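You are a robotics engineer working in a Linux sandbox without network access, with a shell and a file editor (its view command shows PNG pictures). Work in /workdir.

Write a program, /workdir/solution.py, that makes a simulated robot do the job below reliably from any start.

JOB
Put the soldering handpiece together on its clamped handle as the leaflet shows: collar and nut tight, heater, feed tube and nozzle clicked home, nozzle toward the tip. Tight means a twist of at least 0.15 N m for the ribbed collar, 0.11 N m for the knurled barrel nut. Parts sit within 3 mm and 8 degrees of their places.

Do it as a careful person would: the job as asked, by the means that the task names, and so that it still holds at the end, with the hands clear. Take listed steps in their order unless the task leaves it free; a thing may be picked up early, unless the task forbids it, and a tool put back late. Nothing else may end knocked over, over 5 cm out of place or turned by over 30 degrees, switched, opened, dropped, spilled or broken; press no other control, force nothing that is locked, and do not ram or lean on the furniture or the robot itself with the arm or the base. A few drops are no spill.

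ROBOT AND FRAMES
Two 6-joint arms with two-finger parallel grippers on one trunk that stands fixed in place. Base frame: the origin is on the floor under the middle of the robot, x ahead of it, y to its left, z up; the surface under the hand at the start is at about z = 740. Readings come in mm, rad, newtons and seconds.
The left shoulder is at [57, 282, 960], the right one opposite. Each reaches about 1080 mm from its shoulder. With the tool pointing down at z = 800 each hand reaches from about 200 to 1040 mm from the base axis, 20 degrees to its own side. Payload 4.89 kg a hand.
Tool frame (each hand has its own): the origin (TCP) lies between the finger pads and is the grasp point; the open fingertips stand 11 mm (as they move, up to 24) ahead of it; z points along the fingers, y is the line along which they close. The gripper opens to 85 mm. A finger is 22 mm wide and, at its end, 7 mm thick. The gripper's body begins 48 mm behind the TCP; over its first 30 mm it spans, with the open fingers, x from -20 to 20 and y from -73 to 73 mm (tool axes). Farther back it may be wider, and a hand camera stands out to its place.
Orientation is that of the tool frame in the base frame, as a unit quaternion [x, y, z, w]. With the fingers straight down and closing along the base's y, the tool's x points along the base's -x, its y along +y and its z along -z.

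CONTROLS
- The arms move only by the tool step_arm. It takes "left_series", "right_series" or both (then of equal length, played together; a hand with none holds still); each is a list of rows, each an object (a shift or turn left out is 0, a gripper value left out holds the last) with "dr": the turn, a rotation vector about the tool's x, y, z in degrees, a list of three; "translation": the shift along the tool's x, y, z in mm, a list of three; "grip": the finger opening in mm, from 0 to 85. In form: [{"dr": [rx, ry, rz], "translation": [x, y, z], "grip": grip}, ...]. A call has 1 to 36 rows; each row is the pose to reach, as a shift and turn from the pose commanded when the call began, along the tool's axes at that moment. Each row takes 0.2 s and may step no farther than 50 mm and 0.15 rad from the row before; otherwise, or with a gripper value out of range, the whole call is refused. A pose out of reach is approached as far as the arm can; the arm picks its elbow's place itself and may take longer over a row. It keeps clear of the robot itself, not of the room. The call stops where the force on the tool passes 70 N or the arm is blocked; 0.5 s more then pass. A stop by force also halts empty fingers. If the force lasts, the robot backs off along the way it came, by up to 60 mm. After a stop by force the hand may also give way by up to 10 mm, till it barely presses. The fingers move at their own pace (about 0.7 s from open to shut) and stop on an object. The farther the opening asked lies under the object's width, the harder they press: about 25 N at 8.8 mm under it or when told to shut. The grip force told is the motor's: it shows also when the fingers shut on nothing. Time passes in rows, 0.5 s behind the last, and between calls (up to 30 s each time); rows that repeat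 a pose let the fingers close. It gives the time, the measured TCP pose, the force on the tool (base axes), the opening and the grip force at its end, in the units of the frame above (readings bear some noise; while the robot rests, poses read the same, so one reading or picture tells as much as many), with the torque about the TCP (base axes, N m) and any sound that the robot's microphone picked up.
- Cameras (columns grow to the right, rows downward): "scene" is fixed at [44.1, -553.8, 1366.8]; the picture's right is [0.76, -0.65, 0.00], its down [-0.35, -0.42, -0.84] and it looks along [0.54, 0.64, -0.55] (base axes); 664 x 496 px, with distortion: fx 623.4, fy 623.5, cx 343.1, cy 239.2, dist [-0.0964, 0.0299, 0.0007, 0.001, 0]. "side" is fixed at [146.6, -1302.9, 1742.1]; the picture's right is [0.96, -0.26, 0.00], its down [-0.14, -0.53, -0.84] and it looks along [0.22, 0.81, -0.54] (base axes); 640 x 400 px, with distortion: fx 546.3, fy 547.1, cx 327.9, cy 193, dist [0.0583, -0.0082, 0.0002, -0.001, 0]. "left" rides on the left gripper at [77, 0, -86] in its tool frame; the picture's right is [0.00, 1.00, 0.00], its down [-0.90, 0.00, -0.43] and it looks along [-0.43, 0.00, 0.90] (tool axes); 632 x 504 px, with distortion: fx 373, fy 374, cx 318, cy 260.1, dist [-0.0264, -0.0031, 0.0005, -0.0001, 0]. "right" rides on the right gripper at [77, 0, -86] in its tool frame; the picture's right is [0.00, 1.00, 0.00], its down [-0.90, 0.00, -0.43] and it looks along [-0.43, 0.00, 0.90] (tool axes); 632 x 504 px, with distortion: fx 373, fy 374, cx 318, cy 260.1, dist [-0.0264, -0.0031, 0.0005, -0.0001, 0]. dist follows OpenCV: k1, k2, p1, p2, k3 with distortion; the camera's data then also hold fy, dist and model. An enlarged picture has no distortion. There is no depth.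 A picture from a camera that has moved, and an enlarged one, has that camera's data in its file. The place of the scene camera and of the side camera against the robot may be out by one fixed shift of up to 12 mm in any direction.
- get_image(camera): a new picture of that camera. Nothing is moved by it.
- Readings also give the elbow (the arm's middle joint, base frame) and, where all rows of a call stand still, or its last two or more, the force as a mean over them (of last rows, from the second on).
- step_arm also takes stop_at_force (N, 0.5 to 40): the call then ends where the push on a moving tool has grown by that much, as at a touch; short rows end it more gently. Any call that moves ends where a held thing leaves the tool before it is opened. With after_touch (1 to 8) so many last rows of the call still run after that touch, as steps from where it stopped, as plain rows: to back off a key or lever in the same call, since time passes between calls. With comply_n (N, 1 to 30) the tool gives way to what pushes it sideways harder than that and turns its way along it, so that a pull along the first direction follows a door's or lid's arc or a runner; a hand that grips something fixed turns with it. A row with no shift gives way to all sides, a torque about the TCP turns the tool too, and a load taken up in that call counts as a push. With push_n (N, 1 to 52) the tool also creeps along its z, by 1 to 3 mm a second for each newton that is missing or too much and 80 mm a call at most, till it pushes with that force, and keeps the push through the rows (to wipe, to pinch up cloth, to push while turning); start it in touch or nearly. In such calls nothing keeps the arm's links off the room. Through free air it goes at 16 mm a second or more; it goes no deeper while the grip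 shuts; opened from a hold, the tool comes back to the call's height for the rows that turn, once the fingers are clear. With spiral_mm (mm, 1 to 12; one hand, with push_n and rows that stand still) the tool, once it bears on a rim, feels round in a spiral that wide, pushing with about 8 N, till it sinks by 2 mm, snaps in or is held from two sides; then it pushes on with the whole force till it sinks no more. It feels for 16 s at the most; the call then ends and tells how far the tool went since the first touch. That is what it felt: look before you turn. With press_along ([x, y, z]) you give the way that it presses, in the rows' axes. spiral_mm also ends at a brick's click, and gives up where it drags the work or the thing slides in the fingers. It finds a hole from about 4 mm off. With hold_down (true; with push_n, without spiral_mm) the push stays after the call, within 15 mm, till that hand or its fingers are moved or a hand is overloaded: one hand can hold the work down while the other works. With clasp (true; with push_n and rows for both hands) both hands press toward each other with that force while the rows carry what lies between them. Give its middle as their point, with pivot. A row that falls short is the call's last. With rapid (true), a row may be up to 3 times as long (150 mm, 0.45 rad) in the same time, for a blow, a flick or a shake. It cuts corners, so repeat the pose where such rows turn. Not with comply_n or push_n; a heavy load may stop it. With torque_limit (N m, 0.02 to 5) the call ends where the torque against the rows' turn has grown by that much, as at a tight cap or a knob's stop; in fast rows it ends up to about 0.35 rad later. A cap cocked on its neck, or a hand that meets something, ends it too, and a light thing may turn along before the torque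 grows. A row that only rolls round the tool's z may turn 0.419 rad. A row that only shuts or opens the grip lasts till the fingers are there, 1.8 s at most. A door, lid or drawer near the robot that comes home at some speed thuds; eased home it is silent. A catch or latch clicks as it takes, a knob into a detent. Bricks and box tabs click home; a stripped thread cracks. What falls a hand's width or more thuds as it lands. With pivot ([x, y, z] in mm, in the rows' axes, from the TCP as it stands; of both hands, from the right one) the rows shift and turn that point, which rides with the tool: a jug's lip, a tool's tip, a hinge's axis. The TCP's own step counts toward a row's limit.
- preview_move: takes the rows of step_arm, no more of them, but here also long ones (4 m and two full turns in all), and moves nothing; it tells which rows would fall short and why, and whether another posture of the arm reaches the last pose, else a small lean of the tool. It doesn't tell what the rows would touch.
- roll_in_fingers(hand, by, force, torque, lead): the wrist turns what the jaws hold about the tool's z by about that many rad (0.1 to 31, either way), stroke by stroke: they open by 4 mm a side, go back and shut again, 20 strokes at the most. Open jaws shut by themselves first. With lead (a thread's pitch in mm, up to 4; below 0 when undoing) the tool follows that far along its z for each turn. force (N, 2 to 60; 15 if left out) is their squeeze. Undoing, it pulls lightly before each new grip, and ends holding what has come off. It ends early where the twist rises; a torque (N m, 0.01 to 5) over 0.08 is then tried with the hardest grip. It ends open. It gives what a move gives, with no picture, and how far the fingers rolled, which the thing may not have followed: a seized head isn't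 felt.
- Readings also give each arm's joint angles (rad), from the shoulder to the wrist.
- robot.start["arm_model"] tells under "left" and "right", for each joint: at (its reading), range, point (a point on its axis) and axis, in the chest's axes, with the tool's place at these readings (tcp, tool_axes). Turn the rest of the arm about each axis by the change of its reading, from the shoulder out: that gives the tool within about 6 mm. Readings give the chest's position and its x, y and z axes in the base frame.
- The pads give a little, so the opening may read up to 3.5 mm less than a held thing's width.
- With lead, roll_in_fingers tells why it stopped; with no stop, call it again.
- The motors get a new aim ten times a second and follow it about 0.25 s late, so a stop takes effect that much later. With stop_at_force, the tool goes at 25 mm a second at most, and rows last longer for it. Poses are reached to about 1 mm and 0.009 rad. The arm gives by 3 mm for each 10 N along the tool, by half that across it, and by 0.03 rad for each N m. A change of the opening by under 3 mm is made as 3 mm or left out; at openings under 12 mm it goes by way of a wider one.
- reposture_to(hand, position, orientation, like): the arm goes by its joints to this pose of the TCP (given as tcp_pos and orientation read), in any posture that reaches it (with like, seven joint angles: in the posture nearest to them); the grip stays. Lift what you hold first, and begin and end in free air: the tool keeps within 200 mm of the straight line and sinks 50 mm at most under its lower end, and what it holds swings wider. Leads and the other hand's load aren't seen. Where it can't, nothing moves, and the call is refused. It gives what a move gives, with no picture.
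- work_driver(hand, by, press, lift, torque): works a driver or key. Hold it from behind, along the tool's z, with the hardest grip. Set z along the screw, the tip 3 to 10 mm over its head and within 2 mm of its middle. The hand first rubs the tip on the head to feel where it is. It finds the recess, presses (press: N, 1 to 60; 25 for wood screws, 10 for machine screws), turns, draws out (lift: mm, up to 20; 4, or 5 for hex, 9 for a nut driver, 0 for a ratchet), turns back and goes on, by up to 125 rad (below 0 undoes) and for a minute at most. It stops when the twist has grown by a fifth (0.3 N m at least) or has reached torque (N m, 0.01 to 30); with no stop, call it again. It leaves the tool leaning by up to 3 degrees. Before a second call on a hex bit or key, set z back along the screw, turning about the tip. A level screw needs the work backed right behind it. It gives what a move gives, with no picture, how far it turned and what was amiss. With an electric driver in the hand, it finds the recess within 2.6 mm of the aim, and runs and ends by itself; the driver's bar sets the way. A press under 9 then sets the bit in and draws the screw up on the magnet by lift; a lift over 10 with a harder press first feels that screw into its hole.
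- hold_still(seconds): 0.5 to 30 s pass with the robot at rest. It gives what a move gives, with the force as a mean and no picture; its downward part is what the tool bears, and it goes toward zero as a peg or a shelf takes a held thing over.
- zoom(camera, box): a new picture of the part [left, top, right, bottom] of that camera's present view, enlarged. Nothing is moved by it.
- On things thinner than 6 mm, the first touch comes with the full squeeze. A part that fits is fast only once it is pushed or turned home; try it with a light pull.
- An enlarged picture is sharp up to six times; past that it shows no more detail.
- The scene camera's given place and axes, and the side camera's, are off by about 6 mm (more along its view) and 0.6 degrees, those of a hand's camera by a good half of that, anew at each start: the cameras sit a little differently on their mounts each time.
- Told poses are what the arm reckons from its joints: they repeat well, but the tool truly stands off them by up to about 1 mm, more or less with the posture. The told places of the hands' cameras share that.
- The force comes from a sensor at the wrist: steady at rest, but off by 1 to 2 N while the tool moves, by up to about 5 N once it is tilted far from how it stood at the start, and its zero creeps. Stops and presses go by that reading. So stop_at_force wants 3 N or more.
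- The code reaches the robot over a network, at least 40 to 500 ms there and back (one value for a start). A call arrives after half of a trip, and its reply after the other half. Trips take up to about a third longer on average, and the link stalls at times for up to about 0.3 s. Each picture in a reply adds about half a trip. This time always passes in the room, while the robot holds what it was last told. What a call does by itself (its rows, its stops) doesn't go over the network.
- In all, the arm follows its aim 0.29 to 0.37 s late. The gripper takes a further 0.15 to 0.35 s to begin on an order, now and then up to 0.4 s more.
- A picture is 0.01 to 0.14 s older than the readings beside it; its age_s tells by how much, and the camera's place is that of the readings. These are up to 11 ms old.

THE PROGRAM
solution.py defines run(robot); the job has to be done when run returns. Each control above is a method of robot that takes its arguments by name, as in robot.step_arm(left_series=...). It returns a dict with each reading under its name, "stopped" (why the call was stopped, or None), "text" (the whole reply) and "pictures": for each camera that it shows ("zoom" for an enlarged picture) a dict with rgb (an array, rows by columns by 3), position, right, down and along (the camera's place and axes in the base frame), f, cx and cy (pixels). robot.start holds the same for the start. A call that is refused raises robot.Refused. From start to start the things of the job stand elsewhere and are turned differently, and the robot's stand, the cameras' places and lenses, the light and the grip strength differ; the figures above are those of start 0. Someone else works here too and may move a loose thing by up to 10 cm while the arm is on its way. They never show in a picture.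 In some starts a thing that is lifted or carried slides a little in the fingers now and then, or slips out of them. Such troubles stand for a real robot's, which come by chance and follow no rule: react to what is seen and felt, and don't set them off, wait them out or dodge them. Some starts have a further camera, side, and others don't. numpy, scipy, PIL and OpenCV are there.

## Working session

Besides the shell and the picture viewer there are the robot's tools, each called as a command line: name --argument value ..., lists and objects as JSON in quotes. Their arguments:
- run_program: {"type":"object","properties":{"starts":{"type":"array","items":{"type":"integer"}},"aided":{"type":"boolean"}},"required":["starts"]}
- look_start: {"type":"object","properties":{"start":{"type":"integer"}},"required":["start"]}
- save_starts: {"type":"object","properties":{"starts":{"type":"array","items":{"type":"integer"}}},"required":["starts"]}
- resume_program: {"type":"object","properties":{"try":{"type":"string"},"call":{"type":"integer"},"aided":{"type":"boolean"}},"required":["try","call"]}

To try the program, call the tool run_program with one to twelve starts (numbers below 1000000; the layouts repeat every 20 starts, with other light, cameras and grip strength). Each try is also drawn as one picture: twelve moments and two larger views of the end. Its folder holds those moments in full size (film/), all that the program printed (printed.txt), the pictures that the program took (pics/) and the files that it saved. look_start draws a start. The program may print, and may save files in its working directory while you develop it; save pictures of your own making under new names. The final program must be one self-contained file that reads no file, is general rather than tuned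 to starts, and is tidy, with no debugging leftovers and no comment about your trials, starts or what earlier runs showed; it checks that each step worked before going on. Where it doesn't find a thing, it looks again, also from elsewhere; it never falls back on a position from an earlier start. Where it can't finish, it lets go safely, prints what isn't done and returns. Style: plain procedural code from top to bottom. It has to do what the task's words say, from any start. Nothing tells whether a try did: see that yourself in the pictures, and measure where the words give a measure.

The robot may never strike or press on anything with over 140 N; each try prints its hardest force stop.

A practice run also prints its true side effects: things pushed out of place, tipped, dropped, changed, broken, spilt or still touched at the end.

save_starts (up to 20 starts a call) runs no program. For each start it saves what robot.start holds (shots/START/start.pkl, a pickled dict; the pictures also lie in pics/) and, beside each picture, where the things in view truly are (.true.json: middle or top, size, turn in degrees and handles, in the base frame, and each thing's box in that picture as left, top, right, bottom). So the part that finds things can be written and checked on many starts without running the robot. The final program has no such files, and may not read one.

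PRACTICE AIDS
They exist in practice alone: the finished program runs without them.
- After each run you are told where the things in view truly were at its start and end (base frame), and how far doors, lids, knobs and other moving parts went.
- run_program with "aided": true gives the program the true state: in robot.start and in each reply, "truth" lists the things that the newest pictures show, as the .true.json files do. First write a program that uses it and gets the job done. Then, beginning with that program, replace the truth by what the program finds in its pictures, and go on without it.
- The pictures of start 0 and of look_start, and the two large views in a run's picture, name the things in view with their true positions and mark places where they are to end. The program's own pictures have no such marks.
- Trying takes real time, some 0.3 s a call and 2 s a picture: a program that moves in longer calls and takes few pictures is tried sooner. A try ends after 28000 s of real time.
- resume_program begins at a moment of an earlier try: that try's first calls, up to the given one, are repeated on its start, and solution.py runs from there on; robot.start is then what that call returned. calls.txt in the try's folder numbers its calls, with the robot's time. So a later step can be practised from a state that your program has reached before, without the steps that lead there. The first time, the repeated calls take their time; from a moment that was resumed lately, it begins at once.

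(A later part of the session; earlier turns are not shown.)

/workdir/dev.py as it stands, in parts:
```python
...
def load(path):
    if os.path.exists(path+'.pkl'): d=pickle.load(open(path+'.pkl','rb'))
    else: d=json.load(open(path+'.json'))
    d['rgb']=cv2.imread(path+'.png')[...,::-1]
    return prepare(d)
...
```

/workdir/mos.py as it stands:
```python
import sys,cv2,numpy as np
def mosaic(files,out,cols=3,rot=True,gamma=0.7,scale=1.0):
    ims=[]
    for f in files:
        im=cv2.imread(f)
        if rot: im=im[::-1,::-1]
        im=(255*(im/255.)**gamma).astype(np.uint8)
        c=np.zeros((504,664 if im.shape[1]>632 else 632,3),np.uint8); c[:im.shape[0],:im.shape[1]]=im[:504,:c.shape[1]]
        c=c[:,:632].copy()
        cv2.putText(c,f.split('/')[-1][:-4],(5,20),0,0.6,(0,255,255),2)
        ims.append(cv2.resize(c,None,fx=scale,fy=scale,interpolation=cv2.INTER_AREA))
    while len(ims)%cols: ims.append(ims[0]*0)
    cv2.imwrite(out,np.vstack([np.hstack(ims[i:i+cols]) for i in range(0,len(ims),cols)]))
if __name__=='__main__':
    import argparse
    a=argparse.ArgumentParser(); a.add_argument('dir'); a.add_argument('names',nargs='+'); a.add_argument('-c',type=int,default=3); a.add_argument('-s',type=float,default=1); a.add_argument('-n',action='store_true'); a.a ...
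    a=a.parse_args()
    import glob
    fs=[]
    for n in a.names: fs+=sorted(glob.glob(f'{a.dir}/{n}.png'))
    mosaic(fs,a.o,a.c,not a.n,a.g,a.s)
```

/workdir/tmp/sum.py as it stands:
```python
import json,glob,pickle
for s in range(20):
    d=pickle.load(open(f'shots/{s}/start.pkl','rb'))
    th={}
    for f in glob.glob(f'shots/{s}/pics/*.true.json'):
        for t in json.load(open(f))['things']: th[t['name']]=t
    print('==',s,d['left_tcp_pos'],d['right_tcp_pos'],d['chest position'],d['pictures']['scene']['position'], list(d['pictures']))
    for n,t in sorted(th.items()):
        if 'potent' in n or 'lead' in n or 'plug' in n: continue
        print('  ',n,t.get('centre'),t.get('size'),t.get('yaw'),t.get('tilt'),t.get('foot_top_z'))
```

View /workdir/start0/pics/000_scene.png

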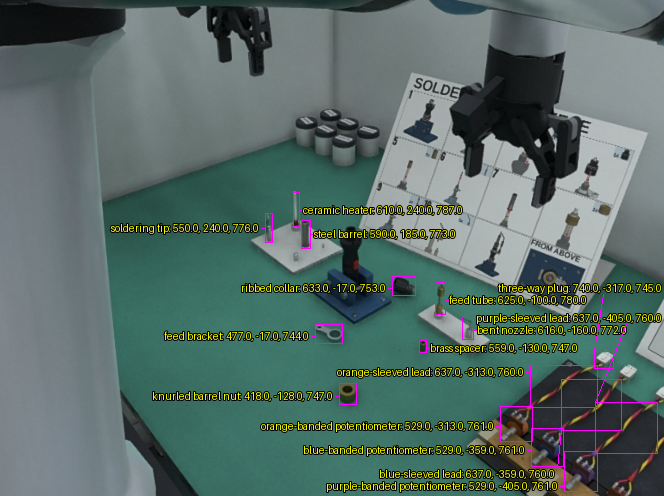

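```bash
cd /workdir && python tmp/sum.py | grep -E "==|collar|bracket|spacer|barrel|nut|handle|leaflet" | cut -c1-170 | head -170; ls runs/006_start13 | tr '\n' ' '
```

```text
== 0 [541.1, 274.3, 1069.0] [575.0, -212.5, 1043.8] [0.2, 0.0, 960.0] [  44.1 -553.8 1366.8] ['scene', 'right', 'left', 'side']
   brass spacer [559.0, -130.0, 747.0] [9.0, 9.0, 15.0] -82.0 0 [740.0, 755.0]
   feed bracket [477.0, -17.0, 744.0] [46.0, 23.0, 8.0] 106.0 0 [740.0, 748.0]
   knurled barrel nut [418.0, -128.0, 747.0] [23.0, 23.0, 15.0] -124.0 0 [740.0, 755.0]
   ribbed collar [633.0, -17.0, 753.0] [25.0, 25.0, 32.0] -8.0 110 [733.0, 773.0]
   steel barrel [590.0, 185.0, 773.0] [15.0, 15.0, 50.0] -31.0 0 [748.0, 798.0]
== 1 [506.5, 240.1, 1039.9] [537.5, -158.5, 1070.3] [0.0, 0.1, 959.8] [ 313.1 -623.9 1365.9] ['scene', 'right', 'left', 'side']
   brass spacer [460.0, 154.0, 747.0] [9.0, 9.0, 15.0] -122.0 0 [740.0, 755.0]
   feed bracket [747.0, -110.0, 744.0] [46.0, 23.0, 8.0] -152.0 0 [740.0, 748.0]
   knurled barrel nut [701.0, 15.0, 747.0] [23.0, 23.0, 15.0] 151.0 0 [740.0, 755.0]
   ribbed collar [534.0, -39.0, 753.0] [25.0, 25.0, 32.0] -59.0 110 [733.0, 773.0]
   steel barrel [475.0, 44.0, 765.0] [15.0, 15.0, 50.0] 39.0 0 [740.0, 790.0]
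== 2 [531.2, 178.6, 1086.8] [704.0, -350.3, 1045.2] [0.0, 0.1, 960.1] [ 157.5 -672.7 1357.6] ['scene', 'right', 'left', 'side']
   brass spacer [487.0, 228.0, 747.0] [9.0, 9.0, 15.0] 61.0 0 [740.0, 755.0]
   feed bracket [616.0, -229.0, 744.0] [46.0, 23.0, 8.0] -106.0 0 [740.0, 748.0]
   knurled barrel nut [474.0, -168.0, 747.0] [23.0, 23.0, 15.0] 134.0 0 [740.0, 755.0]
   ribbed collar [405.0, 78.0, 753.0] [25.0, 25.0, 32.0] 90.0 110 [733.0, 773.0]
   steel barrel [692.0, 68.0, 765.0] [15.0, 15.0, 50.0] 170.0 0 [740.0, 790.0]
== 3 [640.1, 490.5, 1116.0] [557.1, -62.2, 1071.2] [0.1, -0.1, 959.9] [ 183.8 -589.7 1090.2] ['scene', 'right', 'left', 'side']
   brass spacer [542.0, 9.0, 747.0] [9.0, 9.0, 15.0] 95.0 0 [740.0, 755.0]
   feed bracket [464.0, 181.0, 744.0] [46.0, 23.0, 8.0] -109.0 0 [740.0, 748.0]
   knurled barrel nut [686.0, -1.0, 747.0] [23.0, 23.0, 15.0] -172.0 0 [740.0, 755.0]
   ribbed collar [678.0, -94.0, 753.0] [25.0, 25.0, 32.0] 4.0 110 [733.0, 773.0]
   steel barrel [517.0, 241.0, 765.0] [15.0, 15.0, 50.0] 24.0 0 [740.0, 790.0]
== 4 [510.9, 230.1, 1114.5] [610.6, -118.7, 1069.6] [-0.1, 0.1, 960.1] [ 297.5 -532.9 1456.2] ['scene', 'right', 'left', 'side']
   brass spacer [666.0, -7.0, 747.0] [9.0, 9.0, 15.0] 19.0 0 [740.0, 755.0]
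   feed bracket [679.0, 53.0, 744.0] [46.0, 23.0, 8.0] 54.0 0 [740.0, 748.0]
   knurled barrel nut [622.0, 36.0, 747.0] [23.0, 23.0, 15.0] -172.0 0 [740.0, 755.0]
   leaflet [852.0, -76.0, 873.0] [420.0, 193.0, 265.0] -95.0 0 [740.0, 1005.0]
   ribbed collar [670.0, 116.0, 753.0] [25.0, 25.0, 32.0] -105.0 110 [732.0, 773.0]
   steel barrel [673.0, 313.0, 765.0] [15.0, 15.0, 50.0] 140.0 0 [740.0, 790.0]
== 5 [633.7, 218.5, 1047.5] [655.4, -359.3, 1087.9] [-0.1, -0.1, 960.1] [ 126.6 -677.6 1371. ] ['scene', 'right', 'left', 'side']
   brass spacer [437.0, 183.0, 747.0] [9.0, 9.0, 15.0] 98.0 0 [740.0, 755.0]
   feed bracket [761.0, -233.0, 744.0] [46.0, 23.0, 8.0] 144.0 0 [740.0, 748.0]
   knurled barrel nut [430.0, -224.0, 747.0] [23.0, 23.0, 15.0] 116.0 0 [740.0, 755.0]
   leaflet [863.0, 100.0, 873.0] [420.0, 193.0, 265.0] -74.0 0 [740.0, 1005.0]
   ribbed collar [672.0, 74.0, 753.0] [25.0, 25.0, 32.0] 163.0 110 [734.0, 772.0]
   steel barrel [426.0, -35.0, 765.0] [15.0, 15.0, 50.0] -154.0 0 [740.0, 790.0]
== 6 [669.1, 299.0, 1078.3] [505.6, -242.0, 1085.6] [-0.0, -0.1, 960.0] [ 322.2 -623.5 1366.9] ['scene', 'right', 'left', 'side']
   brass spacer [423.0, -73.0, 747.0] [9.0, 9.0, 15.0] 48.0 0 [740.0, 755.0]
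   feed bracket [676.0, 73.0, 744.0] [46.0, 23.0, 8.0] 97.0 0 [740.0, 748.0]
   knurled barrel nut [638.0, -244.0, 747.0] [23.0, 23.0, 15.0] -106.0 0 [740.0, 755.0]
   ribbed collar [366.0, 0.0, 753.0] [25.0, 25.0, 32.0] -105.0 110 [733.0, 772.0]
   steel barrel [709.0, 131.0, 765.0] [15.0, 15.0, 50.0] -118.0 0 [740.0, 790.0]
== 7 [659.9, 377.2, 1043.7] [544.3, -134.3, 1119.8] [-0.1, -0.1, 960.1] [ 208.1 -256.9 1544. ] ['scene', 'right', 'left', 'side']
   brass spacer [462.0, 161.0, 747.0] [9.0, 9.0, 15.0] -26.0 0 [740.0, 755.0]
   feed bracket [654.0, 9.0, 744.0] [46.0, 23.0, 8.0] 171.0 0 [740.0, 748.0]
   knurled barrel nut [681.0, 85.0, 747.0] [23.0, 23.0, 15.0] -147.0 0 [740.0, 755.0]
   leaflet [833.0, 88.0, 873.0] [420.0, 193.0, 265.0] -93.0 0 [740.0, 1005.0]
   ribbed collar [568.0, -58.0, 753.0] [25.0, 25.0, 32.0] 38.0 110 [732.0, 774.0]
   steel barrel [337.0, -26.0, 765.0] [15.0, 15.0, 50.0] -162.0 0 [740.0, 790.0]
== 8 [485.3, 403.9, 1091.8] [553.4, -88.2, 1083.1] [-0.1, 0.0, 960.0] [ 725.6 -387.7 1490.7] ['scene', 'right', 'left', 'side']
   brass spacer [570.0, -99.0, 747.0] [9.0, 9.0, 15.0] 131.0 0 [740.0, 755.0]
   feed bracket [546.0, -38.0, 744.0] [46.0, 23.0, 8.0] 129.0 0 [740.0, 748.0]
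   knurled barrel nut [443.0, 154.0, 747.0] [23.0, 23.0, 15.0] -144.0 0 [740.0, 755.0]
   ribbed collar [710.0, 84.0, 753.0] [25.0, 25.0, 32.0] -63.0 110 [735.0, 770.0]
   steel barrel [638.0, 215.0, 751.0] [15.0, 15.0, 50.0] -4.0 81 [738.0, 764.0]
== 9 [610.0, 236.9, 1074.3] [615.5, -292.3, 1087.7] [-0.0, -0.0, 960.1] [ 183.7  328.5 1599.4] ['scene', 'right', 'left', 'side']
   brass spacer [496.0, -51.0, 747.0] [9.0, 9.0, 15.0] 45.0 0 [740.0, 755.0]
   feed bracket [556.0, -209.0, 744.0] [46.0, 23.0, 8.0] -29.0 0 [740.0, 748.0]
   knurled barrel nut [487.0, -140.0, 747.0] [23.0, 23.0, 15.0] -14.0 0 [740.0, 755.0]
   ribbed collar [641.0, 108.0, 753.0] [25.0, 25.0, 32.0] -56.0 110 [731.0, 775.0]
   steel barrel [430.0, -52.0, 765.0] [15.0, 15.0, 50.0] 5.0 0 [740.0, 790.0]
== 10 [642.7, 418.4, 1108.0] [467.6, -80.7, 1137.3] [-0.1, 0.1, 960.1] [ 302.6 -473.8 1382.3] ['scene', 'right', 'left', 'side']
   brass spacer [529.0, 359.0, 747.0] [9.0, 9.0, 15.0] -151.0 0 [740.0, 755.0]
   feed bracket [499.0, -9.0, 744.0] [46.0, 23.0, 8.0] 114.0 0 [740.0, 748.0]
   knurled barrel nut [549.0, 168.0, 747.0] [23.0, 23.0, 15.0] 82.0 0 [740.0, 755.0]
   ribbed collar [786.0, 73.0, 753.0] [25.0, 25.0, 32.0] -43.0 110 [733.0, 773.0]
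   steel barrel [756.0, 178.0, 765.0] [15.0, 15.0, 50.0] -76.0 0 [740.0, 790.0]
== 11 [479.2, 291.0, 1130.3] [592.4, -127.5, 1080.3] [0.1, -0.0, 960.0] [   77.3 -1094.4  1853.3] ['scene', 'right', 'left', 'side']
   brass spacer [776.0, 250.0, 747.0] [9.0, 9.0, 15.0] -90.0 0 [740.0, 755.0]
   feed bracket [529.0, -138.0, 744.0] [46.0, 23.0, 8.0] -57.0 0 [740.0, 748.0]
   knurled barrel nut [575.0, 119.0, 747.0] [23.0, 23.0, 15.0] -46.0 0 [740.0, 755.0]
   ribbed collar [819.0, -1.0, 753.0] [25.0, 25.0, 32.0] 43.0 110 [735.0, 770.0]
   steel barrel [642.0, -69.0, 765.0] [15.0, 15.0, 50.0] 69.0 0 [740.0, 790.0]
== 12 [681.6, 285.6, 1053.6] [594.8, -181.9, 1046.1] [-0.0, -0.1, 960.0] [ 209.4 -355.1 1536.6] ['scene', 'right', 'left', 'side']
   brass spacer [595.0, 19.0, 755.0] [9.0, 9.0, 15.0] -17.0 0 [748.0, 763.0]
   feed bracket [709.0, -113.0, 744.0] [46.0, 23.0, 8.0] 87.0 0 [740.0, 748.0]
   knurled barrel nut [515.0, -41.0, 747.0] [23.0, 23.0, 15.0] 95.0 0 [740.0, 755.0]
   ribbed collar [497.0, 51.0, 753.0] [25.0, 25.0, 32.0] 81.0 110 [733.0, 773.0]
   steel barrel [707.0, -8.0, 765.0] [15.0, 15.0, 50.0] 145.0 0 [740.0, 790.0]
== 13 [684.9, 284.3, 1050.6] [517.7, -214.5, 1059.5] [-0.1, 0.0, 960.0] [ 812.6 -438.9 1483.9] ['scene', 'right', 'left', 'side']
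   brass spacer [411.0, -28.0, 747.0] [9.0, 9.0, 15.0] 52.0 0 [740.0, 755.0]
   feed bracket [689.0, 36.0, 744.0] [46.0, 23.0, 8.0] 124.0 0 [740.0, 748.0]
   knurled barrel nut [550.0, -155.0, 747.0] [23.0, 23.0, 15.0] 63.0 0 [740.0, 755.0]
   leaflet [832.0, 88.0, 873.0] [420.0, 193.0, 265.0] -90.0 0 [740.0, 1005.0]
   ribbed collar [684.0, -20.0, 753.0] [25.0, 25.0, 32.0] 78.0 110 [733.0, 773.0]
   steel barrel [513.0, -67.0, 765.0] [15.0, 15.0, 50.0] -5.0 0 [740.0, 790.0]
== 14 [667.0, 353.6, 1046.1] [526.3, -192.7, 1045.7] [0.2, 0.1, 960.0] [ 192.9 -874.6 1524.4] ['scene', 'right', 'left', 'side']
   brass spacer [455.0, 329.0, 747.0] [9.0, 9.0, 15.0] -78.0 0 [740.0, 755.0]
   feed bracket [667.0, -32.0, 744.0] [46.0, 23.0, 8.0] 36.0 0 [740.0, 748.0]
   knurled barrel nut [489.0, -51.0, 747.0] [23.0, 23.0, 15.0] 86.0 0 [740.0, 755.0]
   ribbed collar [329.0, -25.0, 753.0] [25.0, 25.0, 32.0] 131.0 110 [735.0, 770.0]
   steel barrel [719.0, 315.0, 765.0] [15.0, 15.0, 50.0] -45.0 0 [740.0, 790.0]
== 15 [552.1, 322.8, 1099.4] [579.6, -127.0, 1097.8] [-0.1, 0.0, 960.4] [  27.6 -921.  1615.6] ['scene', 'right', 'left', 'side']
   brass spacer [503.0, -146.0, 747.0] [9.0, 9.0, 15.0] 137.0 0 [740.0, 755.0]
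   feed bracket [331.0, 65.0, 744.0] [46.0, 23.0, 8.0] -78.0 0 [740.0, 748.0]
   knurled barrel nut [385.0, -142.0, 747.0] [23.0, 23.0, 15.0] 102.0 0 [740.0, 755.0]
   leaflet [846.0, 66.0, 873.0] [420.0, 193.0, 265.0] -86.0 0 [740.0, 1005.0]
   ribbed collar [705.0, -222.0, 753.0] [25.0, 25.0, 32.0] -74.0 110 [734.0, 771.0]
   steel barrel [636.0, -43.0, 765.0] [15.0, 15.0, 50.0] 159.0 0 [740.0, 790.0]
== 16 [594.5, 414.0, 1080.5] [470.4, -59.2, 1144.4] [-0.2, -0.0, 960.1] [  863.2 -1102.9  1871.7] ['scene', 'right', 'left', 'side']
   brass spacer [431.0, 160.0, 747.0] [9.0, 9.0, 15.0] 86.0 0 [740.0, 755.0]
   feed bracket [640.0, 76.0, 744.0] [46.0, 23.0, 8.0] -112.0 0 [740.0, 748.0]
   knurled barrel nut [417.0, 27.0, 747.0] [23.0, 23.0, 15.0] -128.0 0 [740.0, 755.0]
   ribbed collar [436.0, -74.0, 753.0] [25.0, 25.0, 32.0] 90.0 110 [734.0, 771.0]
   steel barrel [554.0, 229.0, 773.0] [15.0, 15.0, 50.0] -51.0 0 [748.0, 798.0]
== 17 [546.9, 328.1, 1091.9] [642.1, -140.8, 1049.4] [-0.1, -0.1, 960.0] [ 872.5  392.9 1643.7] ['scene', 'right', 'left', 'side']
   brass spacer [439.0, 85.0, 747.0] [9.0, 9.0, 15.0] 147.0 0 [740.0, 755.0]
   feed bracket [644.0, 23.0, 744.0] [46.0, 23.0, 8.0] 61.0 0 [740.0, 748.0]
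   knurled barrel nut [360.0, -80.0, 747.0] [23.0, 23.0, 15.0] 53.0 0 [740.0, 755.0]
   leaflet [874.0, -3.0, 873.0] [420.0, 193.0, 265.0] -89.0 0 [740.0, 1005.0]
   ribbed collar [416.0, -132.0, 753.0] [25.0, 25.0, 32.0] 130.0 110 [732.0, 774.0]
   steel barrel [657.0, -32.0, 765.0] [15.0, 15.0, 50.0] -170.0 0 [740.0, 790.0]
== 18 [670.5, 424.7, 1092.0] [550.2, -105.8, 1131.0] [-0.2, -0.0, 959.9] [ 378.5 -760.3 1683. ] ['scene', 'right', 'left', 'side']
   brass spacer [572.0, 279.0, 747.0] [9.0, 9.0, 15.0] -132.0 0 [740.0, 755.0]
   feed bracket [761.0, 29.0, 744.0] [46.0, 23.0, 8.0] -118.0 0 [740.0, 748.0]
   knurled barrel nut [666.0, -71.0, 747.0] [23.0, 23.0, 15.0] 42.0 0 [740.0, 755.0]
   ribbed collar [761.0, -166.0, 753.0] [25.0, 25.0, 32.0] -4.0 110 [733.0, 773.0]
   steel barrel [779.0, 169.0, 765.0] [15.0, 15.0, 50.0] -43.0 0 [740.0, 790.0]
== 19 [485.8, 279.2, 1064.2] [533.9, -170.3, 1104.9] [-0.0, -0.0, 960.0] [ 531.9 -647.7 1374.9] ['scene', 'right', 'left', 'side']
   brass spacer [775.0, -87.0, 747.0] [9.0, 9.0, 15.0] -75.0 0 [740.0, 755.0]
   feed bracket [746.0, 80.0, 744.0] [46.0, 23.0, 8.0] -64.0 0 [740.0, 748.0]
   knurled barrel nut [559.0, 44.0, 747.0] [23.0, 23.0, 15.0] 55.0 0 [740.0, 755.0]
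   ribbed collar [590.0, 105.0, 753.0] [25.0, 25.0, 32.0] 166.0 110 [733.0, 772.0]
   steel barrel [787.0, 251.0, 765.0] [15.0, 15.0, 50.0] -116.0 0 [740.0, 790.0]
barrel.pkl barrel.png barrel_top.pkl barrel_top.png bracket.pkl bracket.png bracket_top.pkl bracket_top.png calls.txt collar_in.pkl collar_in.png collar_side.pkl collar_side.png collar_top.pkl collar_top.png film film.png heater.pkl heater.png heater_top.pkl heater_top.png l_fing0.pkl l_fing0.png l_fing23.pkl l_fing23.png l_fing40.pkl l_fing40.png l_fing85.pkl l_fing85.png l_fing9.pkl l_fing9.png l_ha.pkl l_ha.png l_hb.pkl l_hb.png l_hc.pkl l_hc.png l_htop.pkl l_htop.png l_obl.pkl l_obl.png l_top.pkl l_top.png l_yaw0.pkl l_yaw0.png l_yaw1.pkl l_yaw1.png l_yaw2.pkl l_yaw2.png l_yaw3.pkl l_yaw3.png nozzle.pkl nozzle.png nozzle_obl.pkl nozzle_obl.png nozzle_top.pkl nozzle_top.png nut.pkl nut.png nut_top.pkl nut_top.png pics plate.pkl plate.png printed.txt r_fing0.pkl r_fing0.png r_fing23.pkl r_fing23.png r_fing40.pkl r_fing40.png r_fing85.pkl r_fing85.png r_fing9.pkl r_fing9.png r_ha.pkl r_ha.png r_hb.pkl r_hb.png r_hc.pkl r_hc.png r_htop.pkl r_htop.png r_obl.pkl r_obl.png r_top.pkl r_top.png r_yaw0.pkl r_yaw0.png r_yaw1.pkl r_yaw1.png r_yaw2.pkl r_yaw2.png r_yaw3.pkl r_yaw3.png solution.py spacer.pkl spacer.png spacer_top.pkl spacer_top.png stand2.pkl stand2.png tip.pkl tip.png tip_top.pkl tip_top.png tube.pkl tube.png tube_top.pkl tube_top.png 
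```

```bash
cd /workdir && python mos.py runs/006_start13 heater tip spacer barrel nut bracket collar_side collar_in tube nozzle r_ha r_obl -c 4 -s 0.75 -o tmp/m.png; python -c "
import json
print(json.dumps(json.load(open('shots/0/pics/000_scene.true.json')),indent=0)[:2500])"; ls tmp/leaf*
```

```text
{
"time_s": 0.0,
"things": [
{
"name": "feed bracket",
"centre": [
477.0,
-17.0,
744.0
],
"size": [
46.0,
23.0,
8.0
],
"yaw": 106.0,
"tilt": 0,
"foot_top_z": [
740.0,
748.0
],
"box": [
315,
324,
342,
343
]
},
{
"name": "brass spacer",
"centre": [
559.0,
-130.0,
747.0
],
"size": [
9.0,
9.0,
15.0
],
"yaw": -82.0,
"tilt": 0,
"foot_top_z": [
740.0,
755.0
],
"box": [
419,
340,
426,
352
]
},
{
"name": "soldering tip",
"centre": [
550.0,
240.0,
776.0
],
"size": [
9.0,
9.0,
57.0
],
"yaw": 90.0,
"tilt": 0,
"foot_top_z": [
748.0,
805.0
],
"box": [
265,
213,
272,
242
]
},
{
"name": "steel barrel",
"centre": [
590.0,
185.0,
773.0
],
"size": [
15.0,
15.0,
50.0
],
"yaw": -31.0,
"tilt": 0,
"foot_top_z": [
748.0,
798.0
],
"box": [
301,
220,
310,
248
]
},
{
"name": "ceramic heater",
"centre": [
610.0,
240.0,
787.0
],
"size": [
10.0,
10.0,
78.0
],
"yaw": -90.0,
"tilt": 0,
"foot_top_z": [
748.0,
826.0
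],
"box": [
293,
192,
299,
226
]
},
{
"name": "ribbed collar",
"centre": [
633.0,
-17.0,
753.0
],
"size": [
25.0,
25.0,
32.0
],
"yaw": -8.0,
"tilt": 110,
"foot_top_z": [
733.0,
773.0
],
"box": [
392,
276,
415,
295
]
},
{
"name": "knurled barrel nut",
"centre": [
418.0,
-128.0,
747.0
],
"size": [
23.0,
23.0,
15.0
],
"yaw": -124.0,
"tilt": 0,
"foot_top_z": [
740.0,
755.0
],
"box": [
339,
383,
356,
404
]
},
{
"name": "feed tube",
"centre": [
625.0,
-100.0,
780.0
],
"size": [
10.0,
10.0,
64.0
],
"yaw": -90.0,
"tilt": 0,
"foot_top_z": [
748.0,
812.0
],
"box": [
435,
282,
445,
314
]
},
{
"name": "bent nozzle",
"centre": [
616.0,
-160.0,
772.0
],
"size": [
27.0,
10.0,
49.0
],
"yaw": 0.0,
"tilt": 0,
"foot_top_z": [
748.0,
797.0
],
"box": [
462,
317,
473,
339
]
},
{
"name": "orange-banded potentiometer",
"centre": [
529.0,
-313.0,
761.0
],
"size": [
24.0,
50.0,
32.0
],
"yaw": -90.0,
"tilt": 0,
"foot_top_z": [
745.0,
778.0
],
"box": [
500,
406,
532,
441
]
},
{
"name": "orange-sleeved lead",
"centre": [
637.0,
-313.0,
760.0
],
"corners": [
[
554.0,
-313.0,
776.0
],
[
554.0,
-313.0,
776.0
],
[
719.0,
-317.0,
745.0
],
[
719.0,
-317.0,
745.0
]
],
"top_z": 777.0,
"box": [
530,
365,
597,
407
]
},
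{
"name": "blue-banded potentiometer",
"centre": [
529.0,
-359.0,
761.0
],
"size": [
24.0,
50.0,
32.0
],
"yaw": -90.0,
"tilt": 0,
"foot_top_z": [
745.0,
778.0
],
"box": [
531,
428,
563,
466
]
},
{
"name": "blue-sleeved lead",
"centre": [
637.0,
-359.0,
760.0
],
"corners": [
[
554.0,
-359.0,
776.0
],
[
554.0,
-359.0,
776.0
],
[
719.0,
-354.0,
745.0
],
[
719.0,
-354.0,
745.0
]
],
"top_z": 777.0,
"box": 
tmp/leaf0.png
tmp/leaf1.png
tmp/leaf2.png
```

View /workdir/tmp/m.png

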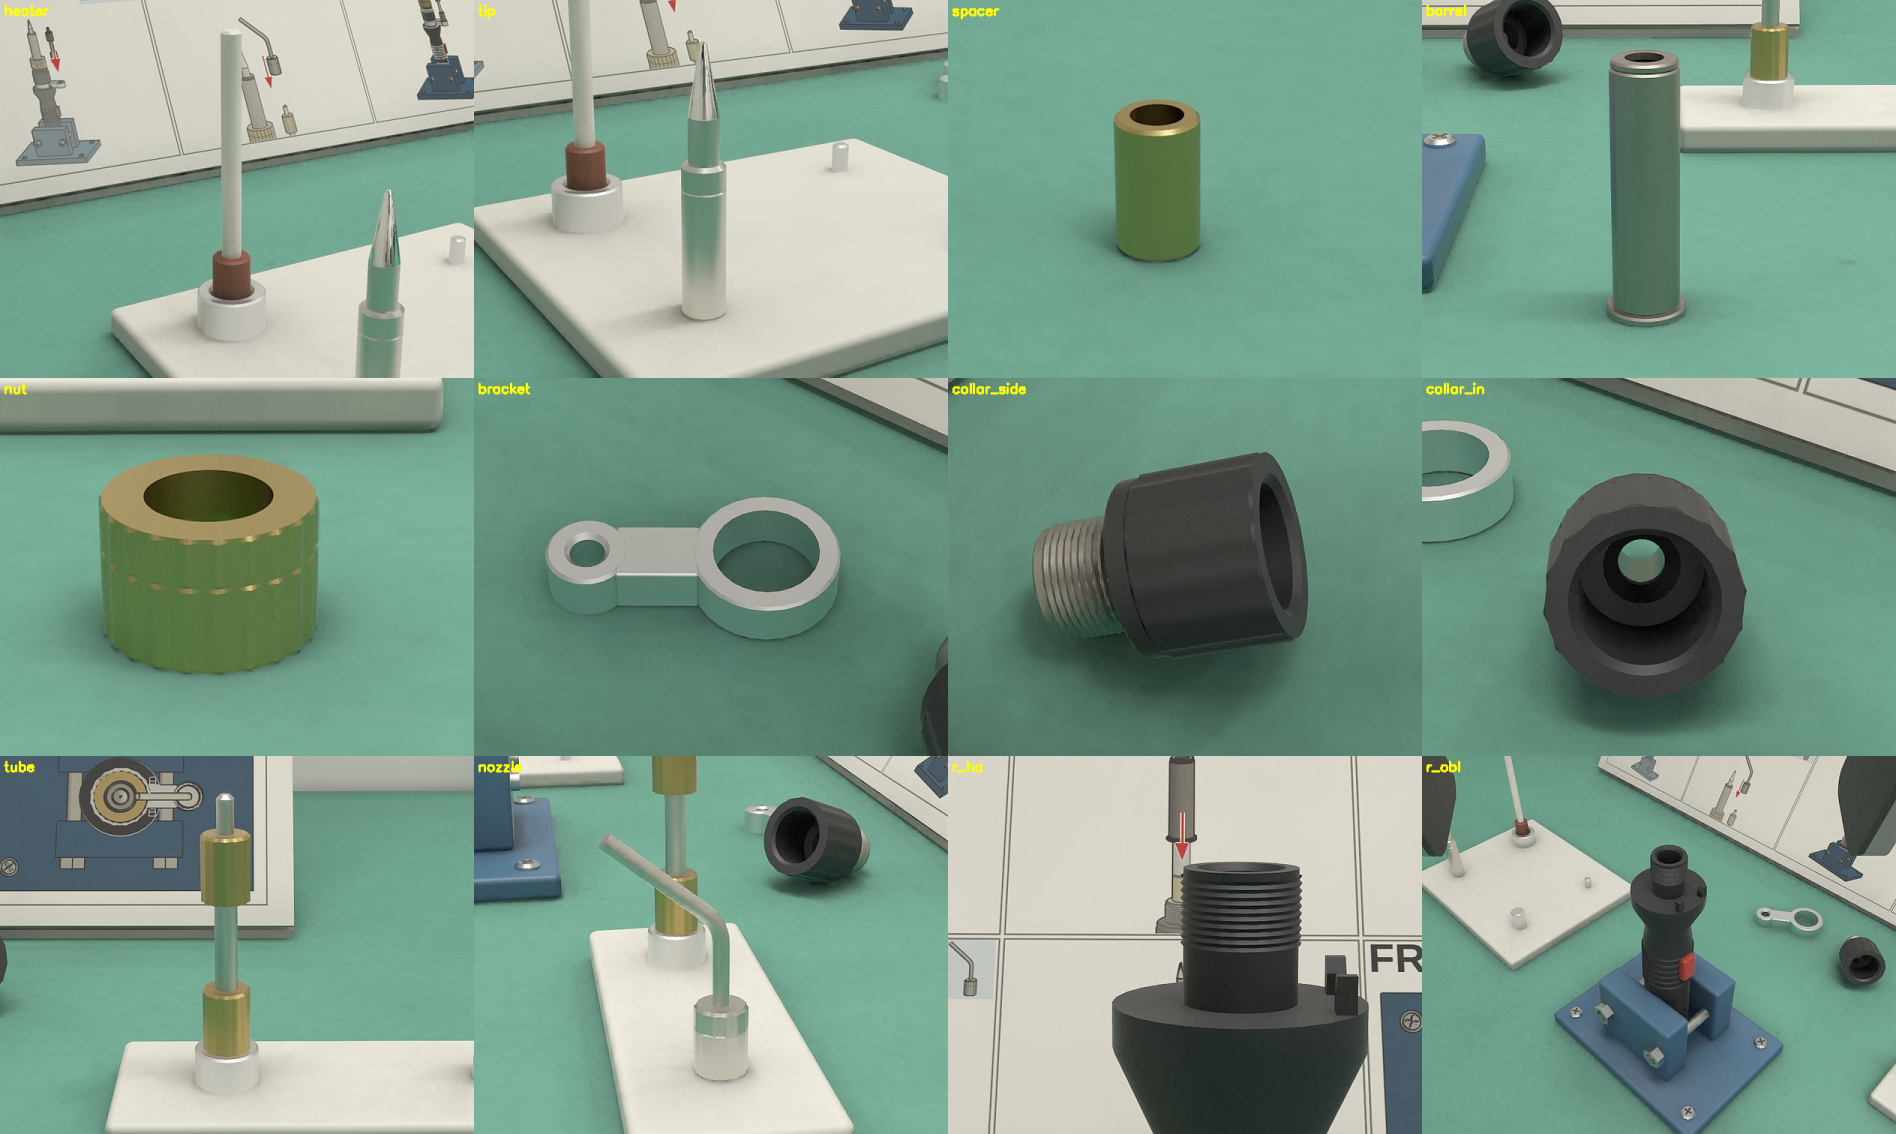

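```bash
cd /workdir && python -c "
import pickle,pprint
d=pickle.load(open('shots/0/start.pkl','rb'))
print([k for k in d])
pprint.pprint(d['arm_model'],width=170,compact=True)
print(d['text'][:1500])
"; python mos.py runs/006_start13 r_fing85 r_fing40 r_fing23 r_fing0 r_top r_hb -c 3 -s 0.9 -g 0.5 -o tmp/m.png; ls runs/*/pics | head -60
```

```text
['stopped', 'text', 'time_s', 'left_tcp_pos', 'left_orientation', 'left_contact_force', 'left_ft_torque', 'left_gripper_width', 'left_gripper_force', 'left_joint angles', 'left_elbow', 'right_tcp_pos', 'right_orientation', 'right_contact_force', 'right_ft_torque', 'right_gripper_width', 'right_gripper_force', 'right_joint angles', 'right_elbow', 'chest position', 'chest axes', 'pictures', 'arm_model']
{'left': {'at': [0.02426, -0.00052, 0.0, 1.76069, 1.75859, 1.57097, 0.02374],
          'axis': [[0.0, 0.0, -1.0], [0.0243, 0.9997, 0.0], [0.0, 0.0, 0.0], [0.0243, 0.9997, 0.0], [-0.0243, -0.9997, 0.0], [0.9997, -0.0243, -0.0017],
                   [0.0017, -0.0001, 1.0]],
          'point': [[60.0, 420.0, 0.0], [56.6, 282.0, 0.0], [56.6, 282.0, 0.0], [59.6, 413.0, 425.0], [444.5, 403.6, 351.2], [441.4, 276.7, 351.2],
                    [541.2, 274.3, 251.0]],
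          'range': [[-2.96706, 2.96706], [-1.65806, 1.95477], [0.0, 0.0], [0.03491, 2.86234], [-1.15192, 4.76475], [-2.96706, 2.96706], [-3.05433, 3.05433]],
          'slides': [False, False, False, False, False, False, False],
          'tcp': [541.0, 274.3, 109.0],
          'tool_axes': [[-1.0, 0.0005, 0.0017], [0.0005, 1.0, 0.0001], [-0.0017, 0.0001, -1.0]]},
 'right': {'at': [0.13963, 0.13806, 0.0, 1.67779, 1.81567, 1.57132, 0.13963],
           'axis': [[0.0, 0.0, 1.0], [-0.1392, 0.9903, 0.0], [0.0, 0.0, 0.0], [-0.1392, 0.9903, 0.0], [0.1392, -0.9903, 0.0], [-0.9903, -0.1392, 0.0002],
                    [-0.0001, -0.0005, -1.0]],
           'point': [[60.0, -420.0, 0.0], [40.8, -283.3, 0.0], [40.8, -283.3, 0.0], [117.0, -404.9, 421.0], [493.6, -352.0, 325.9], [475.9, -226.2, 325.9],
                     [574.9, -212.4, 225.8]],
           'range': [[-2.96706, 2.96706], [-1.65806, 1.95477], [0.0, 0.0], [0.03491, 2.86234], [-1.15192, 4.76475], [-2.96706, 2.96706], [-3.05433, 3.05433]],
           'slides': [False, False, False, False, False, False, False],
           'tcp': [574.9, -212.4, 83.8],
           'tool_axes': [[-1.0, -0.0001, 0.0001], [-0.0001, 1.0, -0.0005], [-0.0001, -0.0005, -1.0]]}}
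time_s: 0.0
left_tcp_pos: [541.1, 274.3, 1069.0]
left_orientation: [0.0, 1.0, 0.0, -0.001]
left_contact_force: [0.0, 0.0, 0.0]
left_ft_torque: [0.0, 0.0, 0.0]
left_gripper_width: 85.3
left_gripper_force: 0.0
left_joint angles: [0.024, 0.0, 0.0, 1.761, 1.759, 1.571, 0.024]
left_elbow: [59.9, 413.1, 1385.1]
right_tcp_pos: [575.0, -212.5, 1043.8]
right_orientation: [0.0, 1.0, 0.0, 0.0]
right_contact_force: [0.0, 0.0, 0.0]
right_ft_torque: [0.0, 0.0, 0.0]
right_gripper_width: 85.3
right_gripper_force: 0.1
right_joint angles: [0.14, 0.138, 0.0, 1.677, 1.815, 1.571, 0.14]
right_elbow: [117.0, -405.1, 1381.0]
chest position: [0.2, 0.0, 960.0]
chest axes: [[1.0, 0.0, 0.0], [0.0, 1.0, 0.0], [0.0, 0.0, 1.0]]
runs/002_start13/pics:
000_left.json
000_left.png
000_right.json
000_right.png
000_scene.json
000_scene.png
000_side.json
000_side.png
003_right.json
003_right.png
004_zoom.json
004_zoom.png
005_zoom.json
005_zoom.png
006_zoom.json
006_zoom.png
007_zoom.json
007_zoom.png
008_zoom.json
008_zoom.png
009_zoom.json
009_zoom.png
010_zoom.json
010_zoom.png
011_zoom.json
011_zoom.png
012_zoom.json
012_zoom.png
013_zoom.json
013_zoom.png
014_zoom.json
014_zoom.png
015_zoom.json
015_zoom.png

runs/003_start13/pics:
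000_left.json
000_left.png
000_right.json
000_right.png
000_scene.json
000_scene.png
000_side.json
000_side.png
003_right.json
003_right.png
004_zoom.json
004_zoom.png
005_zoom.json
005_zoom.png
006_zoom.json
006_zoom.png
007_zoom.json
007_zoom.png
008_zoom.json
008_zoom.png
009_zoom.json
009_zoom.png
010_zoom.json
```

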